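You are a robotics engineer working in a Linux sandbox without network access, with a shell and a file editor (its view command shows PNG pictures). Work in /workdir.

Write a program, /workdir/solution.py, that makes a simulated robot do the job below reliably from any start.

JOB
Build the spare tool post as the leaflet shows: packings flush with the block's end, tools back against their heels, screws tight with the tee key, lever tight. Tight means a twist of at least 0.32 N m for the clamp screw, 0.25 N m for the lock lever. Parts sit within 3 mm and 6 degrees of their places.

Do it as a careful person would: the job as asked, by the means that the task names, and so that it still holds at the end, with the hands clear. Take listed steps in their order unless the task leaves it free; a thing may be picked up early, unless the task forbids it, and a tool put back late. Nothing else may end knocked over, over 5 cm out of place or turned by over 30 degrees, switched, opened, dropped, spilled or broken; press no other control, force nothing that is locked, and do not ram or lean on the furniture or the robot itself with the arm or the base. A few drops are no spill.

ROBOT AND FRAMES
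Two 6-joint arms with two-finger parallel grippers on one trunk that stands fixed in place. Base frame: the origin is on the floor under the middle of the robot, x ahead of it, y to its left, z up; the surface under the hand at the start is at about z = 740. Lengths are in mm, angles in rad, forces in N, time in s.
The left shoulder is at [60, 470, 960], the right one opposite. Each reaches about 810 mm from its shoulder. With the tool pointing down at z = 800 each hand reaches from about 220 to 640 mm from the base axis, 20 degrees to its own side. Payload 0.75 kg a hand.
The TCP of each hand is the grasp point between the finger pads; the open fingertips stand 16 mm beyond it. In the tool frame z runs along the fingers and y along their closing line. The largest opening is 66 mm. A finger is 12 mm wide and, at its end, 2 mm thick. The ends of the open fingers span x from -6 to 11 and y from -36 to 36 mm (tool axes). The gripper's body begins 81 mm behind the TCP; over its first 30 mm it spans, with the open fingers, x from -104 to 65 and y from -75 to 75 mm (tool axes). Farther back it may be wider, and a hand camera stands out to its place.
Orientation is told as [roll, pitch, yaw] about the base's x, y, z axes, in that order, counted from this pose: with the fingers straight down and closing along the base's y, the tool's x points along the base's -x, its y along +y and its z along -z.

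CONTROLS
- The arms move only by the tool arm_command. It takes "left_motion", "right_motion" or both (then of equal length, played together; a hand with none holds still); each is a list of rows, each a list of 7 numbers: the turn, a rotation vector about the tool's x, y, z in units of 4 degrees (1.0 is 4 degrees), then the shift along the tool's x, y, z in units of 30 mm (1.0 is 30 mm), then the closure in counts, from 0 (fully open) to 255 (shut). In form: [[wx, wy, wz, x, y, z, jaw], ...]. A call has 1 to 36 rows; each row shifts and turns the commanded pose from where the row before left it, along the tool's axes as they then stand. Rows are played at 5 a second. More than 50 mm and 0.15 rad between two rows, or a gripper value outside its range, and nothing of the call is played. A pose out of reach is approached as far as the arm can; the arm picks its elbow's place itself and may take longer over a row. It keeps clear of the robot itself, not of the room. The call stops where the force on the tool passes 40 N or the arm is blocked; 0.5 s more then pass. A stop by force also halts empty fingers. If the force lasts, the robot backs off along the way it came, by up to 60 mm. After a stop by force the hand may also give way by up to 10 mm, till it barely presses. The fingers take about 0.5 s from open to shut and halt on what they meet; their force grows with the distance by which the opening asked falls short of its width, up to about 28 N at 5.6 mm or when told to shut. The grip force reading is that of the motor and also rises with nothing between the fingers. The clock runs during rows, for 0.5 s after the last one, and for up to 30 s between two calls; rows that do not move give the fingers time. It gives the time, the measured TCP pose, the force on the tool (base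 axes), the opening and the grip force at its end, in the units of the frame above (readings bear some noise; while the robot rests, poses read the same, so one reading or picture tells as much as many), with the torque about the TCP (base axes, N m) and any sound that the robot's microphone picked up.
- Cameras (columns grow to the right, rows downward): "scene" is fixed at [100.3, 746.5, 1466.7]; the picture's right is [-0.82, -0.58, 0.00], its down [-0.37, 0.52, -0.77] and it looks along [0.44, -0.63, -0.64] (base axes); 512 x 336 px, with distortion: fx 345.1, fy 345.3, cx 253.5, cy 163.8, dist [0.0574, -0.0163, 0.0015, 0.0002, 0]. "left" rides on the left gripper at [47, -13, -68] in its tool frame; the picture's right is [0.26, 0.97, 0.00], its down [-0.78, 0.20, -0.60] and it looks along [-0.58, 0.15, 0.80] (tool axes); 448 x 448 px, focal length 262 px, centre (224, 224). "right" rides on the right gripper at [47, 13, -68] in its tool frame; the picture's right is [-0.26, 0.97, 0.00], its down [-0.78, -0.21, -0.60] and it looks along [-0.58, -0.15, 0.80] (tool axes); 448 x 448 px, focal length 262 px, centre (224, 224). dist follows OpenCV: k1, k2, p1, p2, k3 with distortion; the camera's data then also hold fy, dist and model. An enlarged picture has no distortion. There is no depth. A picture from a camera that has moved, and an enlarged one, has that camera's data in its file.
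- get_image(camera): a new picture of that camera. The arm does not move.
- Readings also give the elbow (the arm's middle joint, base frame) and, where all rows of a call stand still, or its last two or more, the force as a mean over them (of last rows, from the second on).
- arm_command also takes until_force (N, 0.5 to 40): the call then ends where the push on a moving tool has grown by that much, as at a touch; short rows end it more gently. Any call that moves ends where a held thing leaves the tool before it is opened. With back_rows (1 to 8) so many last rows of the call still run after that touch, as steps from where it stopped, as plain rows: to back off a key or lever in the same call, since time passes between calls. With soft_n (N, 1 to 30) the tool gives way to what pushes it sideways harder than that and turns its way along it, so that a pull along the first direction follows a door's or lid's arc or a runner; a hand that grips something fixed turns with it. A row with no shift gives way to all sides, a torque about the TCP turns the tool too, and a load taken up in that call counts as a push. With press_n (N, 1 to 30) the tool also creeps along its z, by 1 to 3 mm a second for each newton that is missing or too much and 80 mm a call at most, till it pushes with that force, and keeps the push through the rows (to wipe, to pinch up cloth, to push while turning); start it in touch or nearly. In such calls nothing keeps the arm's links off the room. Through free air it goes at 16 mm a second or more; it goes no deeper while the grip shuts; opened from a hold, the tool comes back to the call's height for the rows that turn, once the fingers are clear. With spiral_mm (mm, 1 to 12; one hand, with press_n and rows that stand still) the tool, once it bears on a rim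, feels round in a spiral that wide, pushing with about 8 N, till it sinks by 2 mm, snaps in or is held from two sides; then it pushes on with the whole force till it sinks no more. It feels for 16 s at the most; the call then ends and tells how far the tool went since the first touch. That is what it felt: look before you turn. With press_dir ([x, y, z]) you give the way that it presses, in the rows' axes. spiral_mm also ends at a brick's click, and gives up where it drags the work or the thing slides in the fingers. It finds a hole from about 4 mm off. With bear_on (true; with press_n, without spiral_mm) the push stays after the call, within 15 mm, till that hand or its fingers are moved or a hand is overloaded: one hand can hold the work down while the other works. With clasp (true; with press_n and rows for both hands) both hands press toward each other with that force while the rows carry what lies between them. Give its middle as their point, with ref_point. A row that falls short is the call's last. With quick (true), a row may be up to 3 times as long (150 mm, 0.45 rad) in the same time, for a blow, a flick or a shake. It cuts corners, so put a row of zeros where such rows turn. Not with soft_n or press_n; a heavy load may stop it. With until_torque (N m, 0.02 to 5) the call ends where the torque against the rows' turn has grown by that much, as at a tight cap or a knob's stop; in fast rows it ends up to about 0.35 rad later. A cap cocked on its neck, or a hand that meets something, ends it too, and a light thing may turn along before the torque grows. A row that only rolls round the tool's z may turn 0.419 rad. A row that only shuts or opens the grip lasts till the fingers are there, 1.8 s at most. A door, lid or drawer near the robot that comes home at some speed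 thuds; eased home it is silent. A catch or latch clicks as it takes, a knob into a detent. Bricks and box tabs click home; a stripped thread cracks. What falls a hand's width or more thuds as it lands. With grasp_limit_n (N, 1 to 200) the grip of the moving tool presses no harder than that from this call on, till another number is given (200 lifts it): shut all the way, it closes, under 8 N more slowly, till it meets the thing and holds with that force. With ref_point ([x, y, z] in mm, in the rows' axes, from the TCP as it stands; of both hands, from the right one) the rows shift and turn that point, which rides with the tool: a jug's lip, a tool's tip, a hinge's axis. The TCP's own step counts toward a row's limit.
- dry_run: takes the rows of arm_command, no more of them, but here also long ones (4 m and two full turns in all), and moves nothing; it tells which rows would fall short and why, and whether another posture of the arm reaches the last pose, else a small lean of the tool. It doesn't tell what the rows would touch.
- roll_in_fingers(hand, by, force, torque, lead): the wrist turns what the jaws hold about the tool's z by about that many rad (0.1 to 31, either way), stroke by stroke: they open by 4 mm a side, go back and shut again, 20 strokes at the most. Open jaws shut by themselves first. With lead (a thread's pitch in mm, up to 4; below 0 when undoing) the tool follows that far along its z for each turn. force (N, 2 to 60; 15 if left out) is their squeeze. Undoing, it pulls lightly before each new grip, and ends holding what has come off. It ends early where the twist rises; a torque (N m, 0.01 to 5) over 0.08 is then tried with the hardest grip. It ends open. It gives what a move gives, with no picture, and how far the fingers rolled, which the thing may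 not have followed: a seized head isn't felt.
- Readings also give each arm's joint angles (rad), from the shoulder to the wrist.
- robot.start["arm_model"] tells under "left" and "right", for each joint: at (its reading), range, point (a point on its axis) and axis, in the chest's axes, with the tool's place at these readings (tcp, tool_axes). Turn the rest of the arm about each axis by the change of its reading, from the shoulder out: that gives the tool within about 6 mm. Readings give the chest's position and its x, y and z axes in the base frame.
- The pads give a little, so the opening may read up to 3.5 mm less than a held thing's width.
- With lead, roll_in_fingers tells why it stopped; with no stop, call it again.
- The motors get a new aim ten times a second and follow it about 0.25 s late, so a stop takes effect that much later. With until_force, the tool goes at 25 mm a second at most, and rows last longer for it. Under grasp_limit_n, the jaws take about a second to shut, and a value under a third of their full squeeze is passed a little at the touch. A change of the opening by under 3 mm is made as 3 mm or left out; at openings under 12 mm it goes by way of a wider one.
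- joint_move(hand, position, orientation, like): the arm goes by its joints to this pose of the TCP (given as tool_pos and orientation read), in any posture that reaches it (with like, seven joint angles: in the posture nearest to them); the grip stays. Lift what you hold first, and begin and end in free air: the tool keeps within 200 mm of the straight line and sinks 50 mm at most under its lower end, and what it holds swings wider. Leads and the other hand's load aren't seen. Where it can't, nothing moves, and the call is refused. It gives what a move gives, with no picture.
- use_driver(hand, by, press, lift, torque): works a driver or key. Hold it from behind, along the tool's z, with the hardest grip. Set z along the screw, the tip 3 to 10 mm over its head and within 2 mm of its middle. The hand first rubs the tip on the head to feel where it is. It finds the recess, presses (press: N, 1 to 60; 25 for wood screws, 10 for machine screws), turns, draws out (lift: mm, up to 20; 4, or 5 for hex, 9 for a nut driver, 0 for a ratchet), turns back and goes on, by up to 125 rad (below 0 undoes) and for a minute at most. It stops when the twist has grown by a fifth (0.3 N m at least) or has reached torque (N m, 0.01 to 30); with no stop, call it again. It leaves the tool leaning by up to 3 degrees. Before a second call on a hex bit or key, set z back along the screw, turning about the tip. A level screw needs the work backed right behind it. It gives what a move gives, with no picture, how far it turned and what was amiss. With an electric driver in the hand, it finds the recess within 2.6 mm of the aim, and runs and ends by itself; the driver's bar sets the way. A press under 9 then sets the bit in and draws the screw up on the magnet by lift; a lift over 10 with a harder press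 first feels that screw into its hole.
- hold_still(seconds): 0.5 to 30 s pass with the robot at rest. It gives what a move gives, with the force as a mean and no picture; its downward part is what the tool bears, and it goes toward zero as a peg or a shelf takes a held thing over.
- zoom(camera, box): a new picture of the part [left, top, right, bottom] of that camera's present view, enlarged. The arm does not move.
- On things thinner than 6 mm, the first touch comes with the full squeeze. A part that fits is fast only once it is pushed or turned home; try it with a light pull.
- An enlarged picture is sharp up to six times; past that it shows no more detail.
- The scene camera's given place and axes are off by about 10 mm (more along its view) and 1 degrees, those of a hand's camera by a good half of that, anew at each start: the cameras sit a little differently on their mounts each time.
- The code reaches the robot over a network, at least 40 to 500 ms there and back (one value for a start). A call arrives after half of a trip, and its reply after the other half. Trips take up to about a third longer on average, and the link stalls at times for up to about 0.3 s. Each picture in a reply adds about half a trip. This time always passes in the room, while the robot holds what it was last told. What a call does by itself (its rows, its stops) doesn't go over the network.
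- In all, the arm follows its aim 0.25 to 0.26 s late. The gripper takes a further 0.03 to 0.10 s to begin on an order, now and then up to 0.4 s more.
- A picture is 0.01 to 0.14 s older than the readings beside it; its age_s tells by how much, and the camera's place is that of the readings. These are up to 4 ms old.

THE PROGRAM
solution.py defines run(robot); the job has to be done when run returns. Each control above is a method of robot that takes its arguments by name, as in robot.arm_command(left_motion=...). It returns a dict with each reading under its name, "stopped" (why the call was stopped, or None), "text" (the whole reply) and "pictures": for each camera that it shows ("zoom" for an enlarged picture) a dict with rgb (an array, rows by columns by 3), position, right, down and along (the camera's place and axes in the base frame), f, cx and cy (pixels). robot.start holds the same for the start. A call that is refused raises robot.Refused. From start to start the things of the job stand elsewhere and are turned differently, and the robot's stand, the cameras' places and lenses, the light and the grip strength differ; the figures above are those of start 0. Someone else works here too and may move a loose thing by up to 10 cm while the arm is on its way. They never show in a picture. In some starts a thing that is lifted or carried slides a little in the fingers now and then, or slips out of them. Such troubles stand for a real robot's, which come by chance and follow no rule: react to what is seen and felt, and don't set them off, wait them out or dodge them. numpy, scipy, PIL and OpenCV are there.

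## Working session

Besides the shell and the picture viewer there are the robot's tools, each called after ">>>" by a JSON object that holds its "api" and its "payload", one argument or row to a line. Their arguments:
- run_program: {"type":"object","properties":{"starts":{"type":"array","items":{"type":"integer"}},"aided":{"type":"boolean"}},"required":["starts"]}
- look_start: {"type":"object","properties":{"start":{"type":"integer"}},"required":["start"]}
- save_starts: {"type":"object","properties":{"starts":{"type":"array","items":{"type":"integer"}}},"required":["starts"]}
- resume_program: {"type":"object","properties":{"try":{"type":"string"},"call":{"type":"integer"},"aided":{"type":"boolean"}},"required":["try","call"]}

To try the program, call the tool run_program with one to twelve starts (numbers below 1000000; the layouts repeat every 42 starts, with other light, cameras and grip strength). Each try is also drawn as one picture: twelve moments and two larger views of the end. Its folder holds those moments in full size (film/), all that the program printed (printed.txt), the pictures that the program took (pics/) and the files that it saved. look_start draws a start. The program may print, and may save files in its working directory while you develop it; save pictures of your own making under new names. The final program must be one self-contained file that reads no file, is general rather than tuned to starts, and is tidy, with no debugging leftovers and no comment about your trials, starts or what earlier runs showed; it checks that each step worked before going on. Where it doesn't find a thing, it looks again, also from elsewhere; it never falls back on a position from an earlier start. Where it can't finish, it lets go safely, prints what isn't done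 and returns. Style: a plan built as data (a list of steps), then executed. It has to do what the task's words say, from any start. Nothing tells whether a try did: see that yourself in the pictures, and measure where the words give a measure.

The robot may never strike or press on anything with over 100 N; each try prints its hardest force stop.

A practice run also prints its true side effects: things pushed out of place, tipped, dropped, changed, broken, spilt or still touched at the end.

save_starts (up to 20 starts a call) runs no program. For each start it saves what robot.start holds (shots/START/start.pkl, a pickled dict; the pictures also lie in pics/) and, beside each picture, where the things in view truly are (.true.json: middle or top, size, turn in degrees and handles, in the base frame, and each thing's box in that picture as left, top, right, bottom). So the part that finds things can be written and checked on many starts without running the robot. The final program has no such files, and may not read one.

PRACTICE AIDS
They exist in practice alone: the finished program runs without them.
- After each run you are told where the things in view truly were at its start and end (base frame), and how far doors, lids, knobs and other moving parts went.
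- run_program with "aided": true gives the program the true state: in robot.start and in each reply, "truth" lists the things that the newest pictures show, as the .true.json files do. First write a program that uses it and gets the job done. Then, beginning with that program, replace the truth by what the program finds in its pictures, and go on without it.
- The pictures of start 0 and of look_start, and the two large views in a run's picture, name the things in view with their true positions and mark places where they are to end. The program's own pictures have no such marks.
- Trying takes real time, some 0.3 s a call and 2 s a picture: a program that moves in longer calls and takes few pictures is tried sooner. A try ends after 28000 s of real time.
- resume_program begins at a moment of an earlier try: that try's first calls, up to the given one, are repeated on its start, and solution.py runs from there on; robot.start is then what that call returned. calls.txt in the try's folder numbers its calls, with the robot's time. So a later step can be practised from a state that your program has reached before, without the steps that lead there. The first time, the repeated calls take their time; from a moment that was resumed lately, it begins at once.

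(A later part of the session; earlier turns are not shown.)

>>> {"api": "run_program", "payload": {
  "starts": [33,38,117,80],
  "aided": true
}}

```text
start 33: the program ran to its end; ended at 281 s after 116 calls; force stops 0; side effects: none; picture: runs/073_start33/film.png
truly, at the start (base frame, mm): bronze pivot sleeve middle [640.0, 247.0, 764.0], turned 139.0 degrees; seating ring middle [673.0, 476.0, 744.0], turned 101.0 degrees; slotted tool block middle [422.0, 332.0, 761.0], turned -69.0 degrees; heeled packing middle [299.0, 430.0, 748.0], turned 10.0 degrees; green lathe tool middle [426.0, 485.0, 746.0], turned -171.0 degrees; heeled packing middle [335.0, 337.0, 748.0], turned 176.0 degrees; green lathe tool middle [576.0, 407.0, 746.0], turned 152.0 degrees; tall post collar middle [561.0, 122.0, 754.0], turned 17.0 degrees; brass thrust washer middle [501.0, -94.0, 762.0], turned -100.0 degrees; clamp screw middle [384.0, -45.0, 745.0], turned 103.0 degrees; clamp screw middle [341.0, -60.0, 745.0], turned 116.0 degrees; clamp screw middle [327.0, -206.0, 761.0], turned -83.0 degrees; clamp screw middle [359.0, -261.0, 745.0], turned 144.0 degrees; lock lever middle [598.0, -101.0, 751.0], turned 27.0 degrees; red tee key middle [427.0, -256.0, 799.0], turned -112.0 degrees; screw block middle [324.0, -184.0, 751.0], turned -83.0 degrees
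truly, at the end (base frame, mm): bronze pivot sleeve middle [640.0, 247.0, 764.0], turned 139.0 degrees; seating ring middle [673.0, 476.0, 744.0], turned 101.0 degrees; slotted tool block middle [422.0, 332.0, 761.0], turned -69.0 degrees; heeled packing middle [299.0, 430.0, 748.0], turned 10.0 degrees; green lathe tool middle [426.0, 485.0, 746.0], turned -171.0 degrees; heeled packing middle [335.0, 337.0, 748.0], turned 176.0 degrees; green lathe tool middle [576.0, 407.0, 746.0], turned 152.0 degrees; tall post collar middle [561.0, 122.0, 754.0], turned 17.0 degrees; brass thrust washer middle [501.0, -94.0, 762.0], turned -100.0 degrees; clamp screw middle [384.0, -45.0, 745.0], turned 103.0 degrees; clamp screw middle [341.0, -60.0, 745.0], turned 116.0 degrees; clamp screw middle [409.0, -393.0, 745.0], turned 153.0 degrees; lock lever middle [598.0, -101.0, 751.0], turned 27.0 degrees; red tee key middle [427.0, -256.0, 799.0], turned -112.0 degrees; key block middle [427.0, -256.0, 757.0], turned -112.0 degrees; screw block middle [323.0, -182.0, 751.0], turned -83.0 degrees
0 s: calibrate the arms on the slide
96 s: find the parts
196 s: bring the parts within reach
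The tool post is built.
missing []

start 38: the program ran to its end; ended at 335 s after 120 calls; force stops 0; side effects: none; picture: runs/073_start38/film.png
truly, at the start (base frame, mm): bronze pivot sleeve middle [533.0, -236.0, 764.0], turned -152.0 degrees; seating ring middle [542.0, 128.0, 744.0], turned -4.0 degrees; slotted tool block middle [290.0, -100.0, 761.0], turned -104.0 degrees; heeled packing middle [304.0, 269.0, 748.0], turned -161.0 degrees; green lathe tool middle [576.0, 269.0, 746.0], turned 168.0 degrees; heeled packing middle [264.0, 47.0, 746.0], turned 149.0 degrees; green lathe tool middle [443.0, 220.0, 746.0], turned 130.0 degrees; tall post collar middle [314.0, -314.0, 754.0], turned -168.0 degrees; brass thrust washer middle [387.0, -369.0, 762.0], turned -74.0 degrees; clamp screw middle [292.0, -430.0, 745.0], turned 156.0 degrees; clamp screw middle [385.0, -504.0, 745.0], turned -131.0 degrees; clamp screw middle [298.0, -519.0, 745.0], turned -138.0 degrees; clamp screw middle [260.0, -492.0, 745.0], turned 81.0 degrees; lock lever middle [534.0, -434.0, 751.0], turned 13.0 degrees; packing rest middle [304.0, 25.0, 747.0], turned -112.0 degrees; screw block middle [357.0, -502.0, 751.0], turned -91.0 degrees
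truly, at the end (base frame, mm): bronze pivot sleeve middle [533.0, -236.0, 764.0], turned -152.0 degrees; slotted tool block middle [290.0, -100.0, 761.0], turned -104.0 degrees; heeled packing middle [304.0, 269.0, 748.0], turned -161.0 degrees; green lathe tool middle [576.0, 269.0, 746.0], turned 168.0 degrees; green lathe tool middle [443.0, 220.0, 746.0], turned 130.0 degrees; tall post collar middle [314.0, -314.0, 754.0], turned -168.0 degrees; brass thrust washer middle [387.0, -369.0, 762.0], turned -74.0 degrees; clamp screw middle [292.0, -430.0, 745.0], turned 156.0 degrees; clamp screw middle [344.0, -673.0, 745.0], turned 97.0 degrees; clamp screw middle [298.0, -519.0, 745.0], turned -138.0 degrees; clamp screw middle [260.0, -492.0, 745.0], turned 81.0 degrees; lock lever middle [534.0, -434.0, 751.0], turned 13.0 degrees; screw block middle [355.0, -502.0, 751.0], turned -91.0 degrees; packing rest middle [304.0, 25.0, 747.0], turned -112.0 degrees; red tee key middle [605.0, -582.0, 799.0], turned -102.0 degrees; key block middle [605.0, -582.0, 757.0], turned -102.0 degrees
0 s: calibrate the arms on the slide
106 s: find the parts
235 s: bring the parts within reach
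The tool post is built.
missing []

start 117: the program ran to its end; ended at 263 s after 106 calls; force stops 0; side effects: none; picture: runs/073_start117/film.png
truly, at the start (base frame, mm): bronze pivot sleeve middle [640.0, 247.0, 764.0], turned 139.0 degrees; seating ring middle [673.0, 476.0, 744.0], turned 101.0 degrees; slotted tool block middle [422.0, 332.0, 761.0], turned -69.0 degrees; heeled packing middle [299.0, 430.0, 748.0], turned 10.0 degrees; green lathe tool middle [426.0, 485.0, 746.0], turned -171.0 degrees; heeled packing middle [335.0, 337.0, 748.0], turned 176.0 degrees; green lathe tool middle [576.0, 407.0, 746.0], turned 152.0 degrees; tall post collar middle [561.0, 122.0, 754.0], turned 17.0 degrees; brass thrust washer middle [501.0, -94.0, 762.0], turned -100.0 degrees; clamp screw middle [384.0, -45.0, 745.0], turned 103.0 degrees; clamp screw middle [341.0, -60.0, 745.0], turned 116.0 degrees; clamp screw middle [327.0, -206.0, 761.0], turned -83.0 degrees; clamp screw middle [359.0, -261.0, 745.0], turned 144.0 degrees; lock lever middle [598.0, -101.0, 751.0], turned 27.0 degrees; red tee key middle [428.0, -256.0, 799.0], turned -112.0 degrees; screw block middle [324.0, -184.0, 751.0], turned -83.0 degrees
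truly, at the end (base frame, mm): bronze pivot sleeve middle [640.0, 247.0, 764.0], turned 139.0 degrees; seating ring middle [673.0, 476.0, 744.0], turned 101.0 degrees; slotted tool block middle [422.0, 332.0, 761.0], turned -69.0 degrees; heeled packing middle [299.0, 430.0, 748.0], turned 10.0 degrees; green lathe tool middle [426.0, 485.0, 746.0], turned -171.0 degrees; heeled packing middle [335.0, 337.0, 748.0], turned 176.0 degrees; green lathe tool middle [576.0, 407.0, 746.0], turned 152.0 degrees; tall post collar middle [561.0, 122.0, 754.0], turned 17.0 degrees; brass thrust washer middle [501.0, -94.0, 762.0], turned -100.0 degrees; clamp screw middle [384.0, -45.0, 745.0], turned 103.0 degrees; clamp screw middle [341.0, -60.0, 745.0], turned 116.0 degrees; clamp screw middle [408.0, -375.0, 745.0], turned 150.0 degrees; lock lever middle [598.0, -101.0, 751.0], turned 27.0 degrees; red tee key middle [428.0, -256.0, 799.0], turned -112.0 degrees; key block middle [427.0, -256.0, 757.0], turned -112.0 degrees; packing rest middle [350.0, 460.0, 747.0], turned -90.0 degrees
0 s: calibrate the arms on the slide
98 s: find the parts
196 s: bring the parts within reach
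The tool post is built.
missing []

start 80: the program ran to its end; ended at 270 s after 117 calls; force stops 0; side effects: none; picture: runs/073_start80/film.png
truly, at the start (base frame, mm): bronze pivot sleeve middle [533.0, -236.0, 764.0], turned -152.0 degrees; seating ring middle [542.0, 128.0, 744.0], turned -4.0 degrees; slotted tool block middle [290.0, -100.0, 761.0], turned -104.0 degrees; heeled packing middle [304.0, 269.0, 748.0], turned -161.0 degrees; green lathe tool middle [576.0, 269.0, 746.0], turned 168.0 degrees; heeled packing middle [264.0, 47.0, 746.0], turned 149.0 degrees; green lathe tool middle [443.0, 220.0, 746.0], turned 130.0 degrees; tall post collar middle [314.0, -314.0, 754.0], turned -168.0 degrees; brass thrust washer middle [387.0, -369.0, 762.0], turned -74.0 degrees; clamp screw middle [292.0, -430.0, 745.0], turned 156.0 degrees; clamp screw middle [385.0, -504.0, 745.0], turned -131.0 degrees; clamp screw middle [298.0, -519.0, 745.0], turned -138.0 degrees; clamp screw middle [260.0, -492.0, 745.0], turned 81.0 degrees; lock lever middle [534.0, -434.0, 751.0], turned 13.0 degrees; packing rest middle [304.0, 25.0, 747.0], turned -112.0 degrees; washer peg middle [387.0, -369.0, 752.0], turned -74.0 degrees
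truly, at the end (base frame, mm): bronze pivot sleeve middle [533.0, -236.0, 764.0], turned -152.0 degrees; seating ring middle [542.0, 128.0, 744.0], turned -4.0 degrees; slotted tool block middle [290.0, -100.0, 761.0], turned -104.0 degrees; heeled packing middle [304.0, 269.0, 748.0], turned -161.0 degrees; green lathe tool middle [576.0, 269.0, 746.0], turned 168.0 degrees; heeled packing middle [264.0, 47.0, 746.0], turned 149.0 degrees; green lathe tool middle [443.0, 220.0, 746.0], turned 130.0 degrees; tall post collar middle [314.0, -314.0, 754.0], turned -168.0 degrees; brass thrust washer middle [387.0, -369.0, 762.0], turned -74.0 degrees; clamp screw middle [292.0, -430.0, 745.0], turned 156.0 degrees; clamp screw middle [329.0, -699.0, 745.0], turned -121.0 degrees; clamp screw middle [298.0, -519.0, 745.0], turned -138.0 degrees; lock lever middle [534.0, -434.0, 751.0], turned 13.0 degrees; screw block middle [357.0, -502.0, 751.0], turned -91.0 degrees; red tee key middle [605.0, -582.0, 799.0], turned -102.0 degrees; key block middle [605.0, -582.0, 757.0], turned -102.0 degrees
0 s: calibrate the arms on the slide
88 s: find the parts
196 s: bring the parts within reach
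The tool post is built.
missing []
```

```bash
cd /workdir; for s in 33 38 117 80; do echo == $s; grep -E "found|corner|look |MISSING|take|set_down|Trouble:" runs/073_start$s/log.txt | grep -vE "found (leaf|key|peg|block|ring|rest|tool|pack|slee|coll|wash|lever|screw b)" | cut -c1-150 | tail -n +4 | head -24; done
```

```text
== 33
  72   148s    found screw 1.0 [347.3 -278.7 746.1 | 0.1 0.0 -0.0]
  76   176s    look screw 0.99 [358.6 -251.6 742.2 | -0.1 82.7 -89.2]
  80   188s    look screw 1.02 [358.4 -251.5 742.6 | -0.1 82.1 -89.6]
  84   196s    look screw 1.18 [358.1 -251.9 743.4 | -0.1 81.4 -88.8]
  84   196s MISSING []
  88   214s    look screw 1.1 [358.2 -251.9 743.3 | -0.0 81.8 -89.4]
  92   224s    look screw 1.08 [358.1 -251.7 743.4 | 0.1 82.7 -88.9]
  96   232s    look screw 1.15 [357.6 -251.9 743.8 | 0.1 82.0 -88.1]
 106   258s   take screw right skew 0 moved (rot [-0.25 -0.    0.95] mm [-0.43  1.04 -1.22]) opening 11.8 of 13 tilt 51 score 0.64
 112   270s   set_down [404.9 -384.4 743.8 | 0.0 -83.0 90.0]
 116   281s    look screw 1.37 [405.3 -385.2 742.5 | -0.1 -81.8 91.9]
== 38
  70   169s    found screw 0.96 [293.8 -433.9 746.5 | 0.0 -0.1 -0.0]
  74   196s    look screw 0.73 [294.7 -437.5 745.4 | 0.4 -0.9 0.2]
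  75   205s    corner left [239.7 -4.9 903.2 | -180.0 0.0 -179.7] 184 ['screw']
  77   210s    corner left [314.6 221.4 903.2 | -180.0 0.0 -154.4] 127 ['screw']
  78   210s    found screw 1.26 [399.8 203.9 745.9 | -0.0 -0.1 -0.0]
  82   221s    look screw 0.82 [433.6 223.1 744.1 | 0.7 83.9 -131.3]
  86   229s    look screw 0.63 [406.0 194.0 744.7 | 0.0 82.9 46.7]
  87   235s    corner right [378.2 -495.7 882.2 | 180.0 -25.8 175.3] 285 ['screw']
  88   235s    found screw 1.73 [391.8 -515.7 743.7 | 0.0 83.0 83.7]
  88   235s MISSING []
  92   266s    look screw 1.0 [392.4 -516.3 743.8 | -0.0 82.9 86.7]
  96   274s    look screw 0.99 [390.3 -516.4 743.6 | 0.0 83.5 83.0]
 100   284s    look screw 1.14 [391.0 -516.1 742.0 | -0.0 82.2 83.7]
 110   309s   take screw right skew 0 moved (rot [ 0.48 -0.05 -1.03] mm [-0.11  0.47  0.73]) opening 29.2 of 30 tilt 20 score 0.47
 116   326s   set_down [338.1 -671.2 743.8 | 82.6 19.8 87.5]
 120   334s    look screw 1.4 [337.9 -671.8 741.7 | -0.0 82.8 0.3]
== 117
  73   174s    corner right [318.7 -124.3 889.1 | -180.0 -25.8 -128.0] 184 ['screw']
  75   178s    corner left [451.0 397.8 886.5 | -180.0 -25.8 -129.8] 238 ['screw']
  77   184s    corner right [403.5 -374.7 884.5 | 180.0 25.8 -85.2] 122 ['screw']
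  78   184s    found screw 1.39 [357.7 -253.0 743.8 | -0.1 83.0 -92.0]
  82   196s    look screw 1.29 [358.5 -251.6 744.0 | -0.0 82.6 -89.4]
  82   196s MISSING []
  86   216s    look screw 1.13 [358.9 -251.7 744.4 | -0.1 81.9 -91.2]
  96   244s   take screw right skew 0 moved (rot [-0.    0.01  1.39] mm [ 0.74 -3.45 -0.2 ]) opening 11.8 of 13 tilt 45 score 0.58
 102   255s   set_down [408.3 -371.6 743.8 | -0.0 83.0 -90.0]
 106   263s    look screw 1.38 [405.6 -367.0 745.3 | 0.2 81.8 -91.6]
== 80
  76   156s    found screw 1.82 [307.8 -533.2 743.9 | 0.1 83.1 104.1]
  76   156s    found screw 1.13 [318.2 -758.5 746.1 | -0.0 0.0 -0.0]
  80   172s    look screw 0.37 [284.0 -781.5 746.2 | 0.5 0.4 0.0]
  80   172s    found screw 1.1 [318.5 -763.1 743.7 | -0.0 83.0 -70.6]
  84   181s    look screw 0.27 [335.9 -771.1 742.6 | 0.0 83.4 -61.7]
  84   181s    found screw 0.99 [292.9 -435.5 747.0 | -0.0 -0.1 -0.0]
  88   190s    look screw 0.67 [294.4 -437.2 745.0 | 0.1 -0.9 0.1]
  89   196s    corner right [375.9 -492.9 897.1 | 180.0 -25.8 175.2] 288 ['screw']
  90   196s    found screw 1.82 [392.0 -516.6 743.7 | 0.0 83.0 83.7]
  90   196s MISSING []
  94   224s    look screw 1.1 [390.5 -516.2 742.6 | 0.0 82.6 83.5]
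  98   230s    look screw 1.32 [389.7 -516.0 742.2 | 0.0 81.8 82.4]
 107   249s   take screw right skew 0 moved (rot [-1.25  0.13  1.51] mm [ 1.49 -0.25 -0.45]) opening 29.3 of 30 tilt 10 score 0.48
 113   261s   set_down [344.9 -708.4 743.8 | 82.9 -9.9 -148.8]
 117   270s    look screw 1.48 [346.0 -710.6 743.1 | 82.2 -9.9 -147.5]
```

```bash
cd /workdir && ls && wc -l src/* && cat build.sh && ls runs 2>/dev/null | tail -5
```

```text
L
R
build.sh
exp
final_v1.py
pics
runs
shots
solution.py
src
src_v1
start0
tmp
   155 src/1_math.py
   320 src/2_vision.py
   160 src/3_parts.py
   149 src/4_find.py
   296 src/5_arm.py
   345 src/6_cell.py
   204 src/7_grasp.py
   491 src/8_handle.py
   419 src/9_turn.py
   182 src/9_zplan.py
   111 src/dev.py
  2832 total
#!/bin/bash
cd /workdir
if [ "$1" = final ]; then
python - <<'PY'
import re,glob
s=''.join(open(f).read() for f in sorted(glob.glob('/workdir/src/[0-9]_*.py')))
s='\n'.join(l for l in s.split('\n') if not re.match(r'\s*(say|keep)\(',l))
s=re.sub(r'\n+(# -{20,})',r'\n\n\n\1',s)
open('/workdir/solution.py','w').write(s.rstrip('\n')+'\n')
PY
else cat src/[0-9]_*.py src/dev.py "$@" > solution.py; fi
python -c "import ast;ast.parse(open('solution.py').read())" && wc -l solution.py
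072_start80
073_start117
073_start33
073_start38
073_start80
```

```bash
cd /workdir && cat src/6_cell.py
```

```text
# ---------------------------------------------------------------- the work cell

SURVEY_SPOTS = [(-160, 420), (0, 430), (150, 380), (130, 170), (-10, 220), (-160, 220), (-150, 30)]


@dataclass(eq=False)
class Thing:
    kind: str
    pose: np.ndarray
    mounted: bool = False
    in_hand: np.ndarray = field(default_factory=lambda: np.eye(4))

    @property
    def shape(self):
        return SHAPES[self.kind]

    @property
    def middle(self):
        return apply(self.pose, self.shape.middle)


class Cell:
    """The two arms, and what is known of the things round them."""

    def __init__(self, robot):
        self.fallen = set()
        self.arms = left, right = [Arm(robot, side, self.fallen) for side in SIDES]
        left.twin, right.twin = right, left
        self.slide, self.table, self.edge, self.key_yaw = None, None, None, None
        self.things, self.sightings = [], []
        self.fitted, self.sockets = {}, {}

    @property
    def block(self):
        return self.all('block')[0]

    def move(self, thing, T):
        """Notes a thing's new pose.  What is fitted into the block goes with the block."""
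        if thing.kind == 'block':
            for part in self.fitted.values():
                if part.kind != 'lever':
                    part.pose = T @ inv(thing.pose) @ part.pose
        thing.pose = T

    def unfit(self, thing):
        thing.mounted, self.fitted = False, {place: t for place, t in self.fitted.items() if t is not thing}

    def on_stud(self, thing):
        return length((thing.pose - self.slide.pose)[:2, 3]) < 10

    def margin(self, points):
        """How far points lie inside the edge of the table."""
        return -(points[..., :2] @ self.edge[:, :2].T + self.edge[:, 2]).max(-1)

    def standing(self, *but):
        """All the things that are in no hand."""
        return [t for t in self.things if t not in but and all(t is not arm.held for arm in self.arms)]

    def obstacles(self, *but):
        return np.concatenate([apply(t.pose, t.shape.skin[0]) for t in self.standing(*but)] + [np.zeros((1, 3))])

    def view(self, arm, points=None, margin=1.25):
        view, other = arm.view(points, margin), arm.twin
        view.hands = view.blockers + [(gripper_shape(round(other.opening)), other.pose)]
        return self.aimed(view, None)

    def aimed(self, view, thing):
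        """The view, with whatever is mounted or held as blockers of the sight on this thing."""
        view.blockers = view.hands + [(t.shape, t.pose) for t in self.standing(thing) if t.mounted]
        view.blockers += [(a.held.shape, a.pose @ a.held.in_hand) for a in self.arms if a.held not in (None, thing)]
        return view

    # ---- moving about

    def home(self, arm):
        return pose(tool_axes(0.15 * SIDES[arm.side]), shoulder(arm.side) + [300, 50 * SIDES[arm.side], 60])

    def apart(self, arm, q):
        """The gap between the hands and forearms, with this arm at the joint angles q."""
        mine, theirs = arm.balls(q), arm.twin.balls(arm.twin.q)
        return (length(mine[:, None, :3] - theirs[:, :3]) - mine[:, 3:] - theirs[:, 3]).min()

    def free_way(self, arm, goal):
        """Joint readings from here to the goal, over whatever stands in between; None if there are none."""
        points, opening, other = self.obstacles(), max(arm.opening, OPEN * (1 - arm.jaw / 255)), arm.twin
        if other.held:
            points = np.concatenate([points, apply(other.pose, gripper_shape(round(other.opening)).skin[0]),
                                     apply(other.pose @ other.held.in_hand, other.held.shape.skin[0])])

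        def gap_at(q):
            T = arm.true_pose(q)
            return min(arm.clearance(T, opening, points), trunk_gap(T))

        first, last = (gap_at(q) - 2 for q in (arm.q, goal))
        for wanted, rise in itertools.product((22, 12, 6), (0, 40, 80, 130, 190, 260)):
            floor = min(forward(arm.side, q)[2, 3] for q in (arm.q, goal))
            tops = [q - np.eye(6)[1] * max(0, floor + rise - forward(arm.side, q)[2, 3]) / abs(leverage(arm.side, q)[1])
                    for q in (arm.q, goal)]
            way = joint_line(arm.side, arm.q, *tops, goal)
            if all(gap_at(q) > min(wanted, first + 2 * k, last + 2 * (len(way) - 1 - k)) for k, q in enumerate(way)):
                return way

    def open_jaw(self, arm, opening):
        """Sets an empty hand's opening for its next move, after drawing back to where there is room for it."""
        points = self.obstacles()
        back = next((b for b in range(0, 80, 20) if room(gripper_shape(round(opening)), arm.pose @ at(z=-b), points) > 8), 80)
        if back:
            arm.glide(arm.pose @ at(z=-back), step=10)
        arm.set_jaw(opening)

    def travel(self, arm, T, opening=OPEN, right_of_way=True):
        """Goes to a pose through free air; with the right of way, the other arm makes room if it has to."""
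        if not arm.held:
            self.open_jaw(arm, opening)
        if arm.jolted:
            arm.resync()
        for retreats_left in reversed(range(3)):
            for back in (0, 30, 60):
                if way := self.free_way(arm, arm.joints(T @ at(z=-back))):
                    way += [arm.joints(T @ at(z=-b)) for b in range(back - 15, -1, -15)]
                    if right_of_way:
                        self.make_room(arm, way)
                    return arm.arrive(way)
            retreat = at(z=30) @ arm.pose if arm.held else arm.pose @ at(z=-35)
            before, after = (arm.clearance(U, arm.opening, self.obstacles()) for U in (arm.pose, retreat))
            if not retreats_left or arm.leeway(retreat) < -0.03 or after < min(before, 8):
                raise Trouble(f'the {arm.side} arm has no free way')
            arm.glide(retreat, step=10)

    def make_room(self, arm, way):
        """Sends the other arm home if this way leads too close to it."""
        other, gaps = arm.twin, [self.apart(arm, q) for q in way]
        close = gaps[-1] < 20 or min(gaps) < min(20, self.apart(arm, arm.q) - 3)
        if close and length(gap(other.pose, self.home(other))[3:]) > 30:
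            self.travel(other, self.home(other), right_of_way=False)

    # ---- calibration

    def find_fingers(self, arm):
        """Measures where the camera sits from the fingers in its pictures."""
        arm.wake(pose(tool_axes(0.2 * SIDES[arm.side], 0.9), shoulder(arm.side) + [370, 110 * SIDES[arm.side], 140]))
        for aside in ([0], (-10, 0, 10), (-14, -5, 5, 14)):
            view = arm.view()
            view.camera, view.blockers, outline = arm.lens, [], finger_outline(arm.opening)
            shifts = [at(*arm.lens[:3, :3] @ shift) for shift in itertools.product(aside, aside, range(-21, 22, 3))]
            starts = [view.slid(outline, view.slid(outline, T, 60), 20) for T in shifts]
            fit = max((refine(outline, T, belief(0.5, 5), [view], pivot=arm.lens[:3, 3]) for T in starts),
                      key=lambda f: f.score)
            if fit.score > 0.68:
                arm.lens = inv(fit.pose) @ arm.lens
                return
            arm.glide(arm.pose @ ry(-0.25))
        raise Trouble(f'the {arm.side} camera does not show its fingers')

    def find_slide(self, arm):
        """Looks for the green plate of the slide and returns the picture's best fit."""
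        for x, y in ((480, 0), (480, 130), (480, -130), (600, 0), (380, 0)):
            T = arm.looking(np.array([x, y, TABLE]), 370, arm.azimuth((x, y)) / 2, 0.15)
            if arm.leeway(T) < 0:
                continue
            self.travel(arm, T)
            view, shape, fits = arm.view(), SHAPES['slide'], []
            for dx, dy in itertools.product((-70, 70), (-80, 20, 120)):
                start = view.slid(shape, at(x + dx, y + dy, TABLE + SLIDE_HEIGHT), 60, level=True)
                start = view.slid(shape, start, 16, level=True)
                fits.append(refine(shape, start, belief(4, 20), [view]))
            fit = max(fits, key=lambda f: f.score * min(f.points, 100))
            if fit.score > 0.55 and fit.points > 60:
                return view, fit
        raise Trouble('the slide is not found')

    def note_slide(self, view, fit):
        """Adds a sighting of the slide, and solves for its place and the errors of both arms."""
        spread = np.linalg.inv(fit.information + belief(20, 100)) + np.linalg.inv(belief(0.05, 0.25))
        weight = np.linalg.cholesky(np.linalg.inv(spread)).T
        self.sightings.append((view.arm, view.q, view.arm.lens @ inv(view.camera) @ fit.pose, weight))
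        spreads = np.array([1.5 * DEG] * 6 + [0.3 * DEG] * 2 + [0.25 * DEG] * 3 + [1.0] * 3)

        def residuals(x):
            errors = dict(zip(self.arms, x[4:].reshape(2, -1) * spreads))
            slide = at(x[0], x[1], TABLE + SLIDE_HEIGHT + x[2]) @ rz(x[3] * DEG)
            seen = [w @ gap(arm.true_pose(q, errors[arm]) @ T, slide) for arm, q, T, w in self.sightings]
            return np.concatenate(seen + [[x[2] / 0.3, x[3] / 10], x[4:]])

        x = np.concatenate([fit.pose[:2, 3], [0, 0]] + [arm.errors / spreads for arm in self.arms])
        x = least_squares(residuals, x, loss='soft_l1', f_scale=2.0, max_nfev=12).x
        for arm, errors in zip(self.arms, x[4:].reshape(2, -1) * spreads):
            arm.errors = errors
        if self.slide is None:
            self.slide = Thing('slide', np.eye(4), mounted=True)
            self.things.append(self.slide)
        self.slide.pose = at(x[0], x[1], TABLE + SLIDE_HEIGHT + x[2]) @ rz(x[3] * DEG)

    def calibrate(self, arm):
        self.note_slide(*self.find_slide(arm))
        shape, centre = self.slide.shape, apply(self.slide.pose, (0, -20, 15))
        for swing, tilt, roll, distance in ((0, 10, 0, 270), (-35, 15, 0, 260), (0, 0, -50, 270), (0, 0, 50, 270),
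                                            (40, 15, 0, 260), (25, 35, 0, 230), (0, 45, 0, 300), (-25, 35, 0, 230),
                                            (0, 20, 0, 210)):
            poses = [arm.looking(centre, distance, arm.azimuth(centre) + swing * DEG, (tilt + more) * DEG, roll * DEG)
                     for more in (0, 10, 20)]
            poses = [T for T in poses if arm.leeway(T) > 0.05 and T[2, 3] > TABLE + 150]
            if poses:
                self.travel(arm, poses[0])
                view = self.aimed(self.view(arm, apply(self.slide.pose, shape.corners), 1.1), self.slide)
                start = view.slid(shape, self.slide.pose, 40)
                fit = refine(shape, start, belief(2, 8), [view])
                if fit.score > 0.5:
                    self.note_slide(view, fit)
        if sum(sighting[0] is arm for sighting in self.sightings) < 4:
            raise Trouble(f'the {arm.side} arm could not be calibrated')
        self.travel(arm, self.home(arm))

    # ---- finding things

    def viewpoint(self, arm, spot, distance, swing, least_tilt):
        """The tool pose that brings the camera over a spot, as steeply as the arm and the things allow; or None."""
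        for farther, tilt in itertools.product((0, 50, 100), range(least_tilt, 70, 10)):
            T = arm.looking(spot, distance + farther, arm.azimuth(spot) + swing, tilt * DEG, pixel=(0, -0.42))
            if arm.leeway(T) > 0.05 and arm.clearance(T, OPEN, self.obstacles()) > 20:
                return T

    def look_from_above(self, arm, spot, distance, swing=0.0, least_tilt=0):
        if (T := self.viewpoint(arm, spot, distance, swing, least_tilt)) is not None:
            self.travel(arm, T)
        return T is not None

    def look_past_neighbours(self, arm, thing, T, distance, swing):
        """Brings the camera over a thing at T; it leans back over the thing where the neighbours would hide it."""
        skin, placed = apply(T, thing.shape.skin[0][::4]), [(t.shape, t.pose) for t in self.standing(thing)]
        options = [(arm.sight(U, skin, placed).mean() + 0.1 * (tilt >= 0), U)
                   for tilt in (15 * (thing.kind == 'packing'), -15, -30)
                   if (U := self.viewpoint(arm, apply(T, thing.shape.middle), distance, swing, tilt)) is not None]
        if options:
            self.travel(arm, max(options, key=lambda option: option[0])[1])
        return bool(options)

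    def survey(self, shift=(0, 0), swing=0.0):
        """Pictures the whole table and finds all the loose things anew."""
        stud, views = self.slide.pose[:3, 3], []
        for arm in self.arms:
            for x, y in np.add(SURVEY_SPOTS, shift):
                if self.look_from_above(arm, stud + [x, -y * SIDES[arm.side], -SLIDE_HEIGHT], 310, swing):
                    views.append(self.view(arm))
            self.travel(arm, self.home(arm))
        chart = Chart(views, stud[:2] + [-260, -620], stud[:2] + [450, 620], self.fallen)
        places = chart.places[chart.region > 0]
        self.edge = ConvexHull(places[:, :2]).equations
        self.table = places[::40][self.margin(places[::40]) > 24]
        self.things = [t for t in self.things if t.mounted or t not in self.standing()]
        self.gather(chart, LIES, 0.95)
        if self.missing(PINCHES):
            self.search_corners(views, chart.places[::3, ::3][chart.region[::3, ::3] > 0] + 4 * Z)

    def missing(self, kinds):
        return [kind for kind in kinds if len(self.all(kind)) < COUNTS.get(kind, 1)]

    def gather(self, chart, kinds, least):
        """Adds the missing things of these kinds that a chart shows; a doubtful one is looked at closely."""
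        for kind in kinds:
            for _ in range(COUNTS.get(kind, 1) + 3):
                if not self.missing([kind]) or (found := chart.pick_out(kind))[0] < least:
                    break
                say('   found', kind, round(found[0], 2), P(found[1]))
                thing = Thing(kind, found[1])
                real = found[0] > 1.5 or kind == 'leaflet' or self.inspect(thing)
                chart.strike(kind, thing.pose if real else found[1], real)
                if real:
                    self.things.append(thing)

    def search_corners(self, views, spots):
        """Pictures the table close beside the things, first where the views show least, until no part is missing."""
        standing, points = self.standing(), self.obstacles()
        gaps = np.min([t.shape.distance(apply(inv(t.pose), spots)) for t in standing], 0)
        spots, placed = spots[(gaps > 3) & (gaps < 14)], [(t.shape, t.pose) for t in standing]
        shown, options = sum(view.arm.sight(view.arm.true_pose(view.q), spots, placed) for view in views), []
        aims = spots[np.unique(np.round(spots / 90), axis=0, return_index=True)[1]]
        for aim, swing, tilt in itertools.product(aims, (-1.2, 0, 1.2), (-0.45, 0, 0.45)):
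            arm = self.nearest_arm(aim)
            T = arm.looking(aim, 230, arm.azimuth(aim) + swing, tilt, pixel=(0, -0.42))
            if arm.leeway(T) > 0.05 and arm.clearance(T, OPEN, points) > 20:
                options.append((arm, T, arm.sight(T, spots, placed) & (length(spots - aim) < 130)))
        for _ in range(12):
            arm, T, seen = max(options, key=lambda option: (0.3 ** shown[option[2]]).sum())
            self.travel(arm, T)
            shown, near = shown + 3 * seen, KDTree(spots[seen, :2])
            say('   corner', arm.side, P(T), seen.sum(), self.missing(PINCHES))
            chart = Chart([self.view(arm)], near.mins - 60, near.maxes + 60, self.fallen,
                          lambda places: near.query(places[..., :2])[0] < 9)
            for thing in self.standing():
                chart.strike(thing.kind, thing.pose)
            self.gather(chart, PINCHES, 1.2)
            if not self.missing(PINCHES):
                return

    def nearest_arm(self, point):
        """The arm that is nearest to a point, by preference one with an empty hand."""
        return min(self.arms, key=lambda arm: length(point - shoulder(arm.side)) + 300 * bool(arm.held))

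    def all(self, kind):
        return [t for t in self.things if t.kind == kind]

    def inspect(self, thing):
        """Looks closely from two sides; tells whether the thing is there or close by, and corrects its pose."""
        T, reach = thing.pose, thing.shape.radius + 14
        for swings in ((-0.6, 0.6, 0), (0.9, 0.2, -0.3), (-0.9, -0.2, 0.3)):
            centre, views = apply(T, thing.shape.middle), []
            nearest = self.nearest_arm(centre)
            for arm in nearest, nearest.twin:
                for swing in swings:
                    if len(views) < 2 and self.look_past_neighbours(arm, thing, T, 150 + 1.3 * reach, swing):
                        views.append(self.view(arm, centre + reach * circle(8), 1.0))
                if views:
                    break
            else:
                return False
            chart = Chart(views, centre[:2] - reach - 10, centre[:2] + reach + 10, self.fallen, lambda p: self.margin(p) > 0)
            for other in self.all(thing.kind):
                if other is not thing:
                    chart.strike(other.kind, other.pose)
            looks, T = chart.confirm(thing.kind, T)
            say('   look', thing.kind, round(looks, 2), P(T))
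            if looks < 0.75 or looks > 1.12 and length(apply(T, thing.shape.middle) - centre) < 14:
                break
        thing.pose = T if looks > 1 else thing.pose
        return looks > 1


def room(shape, T, points, floor=True):
    """The gap that a shape at T leaves to the table and to the points."""
    corners = apply(T, shape.corners)
    near = ((points > corners.min(0) - 25) & (points < corners.max(0) + 25)).all(1)
    return shape.distance(apply(inv(T), points[near])).min(initial=min(25, corners[:, 2].min() - TABLE) if floor else 25)


def joint_line(side, *corners):
    """Joint angles on straight lines between the corners, in steps that make a row."""
    way = []
    for a, b in zip(corners, corners[1:]):
        speed = jacobian(side, (a + b) / 2) @ (b - a)
        n = int(np.ceil(max(length(speed[3:]) / 28, length(speed[:3]) / 0.11, abs(b - a).max() / 0.13)))
        way += [a + (b - a) * k / n for k in range(1, n + 1)]
    return way or [corners[-1]]
```

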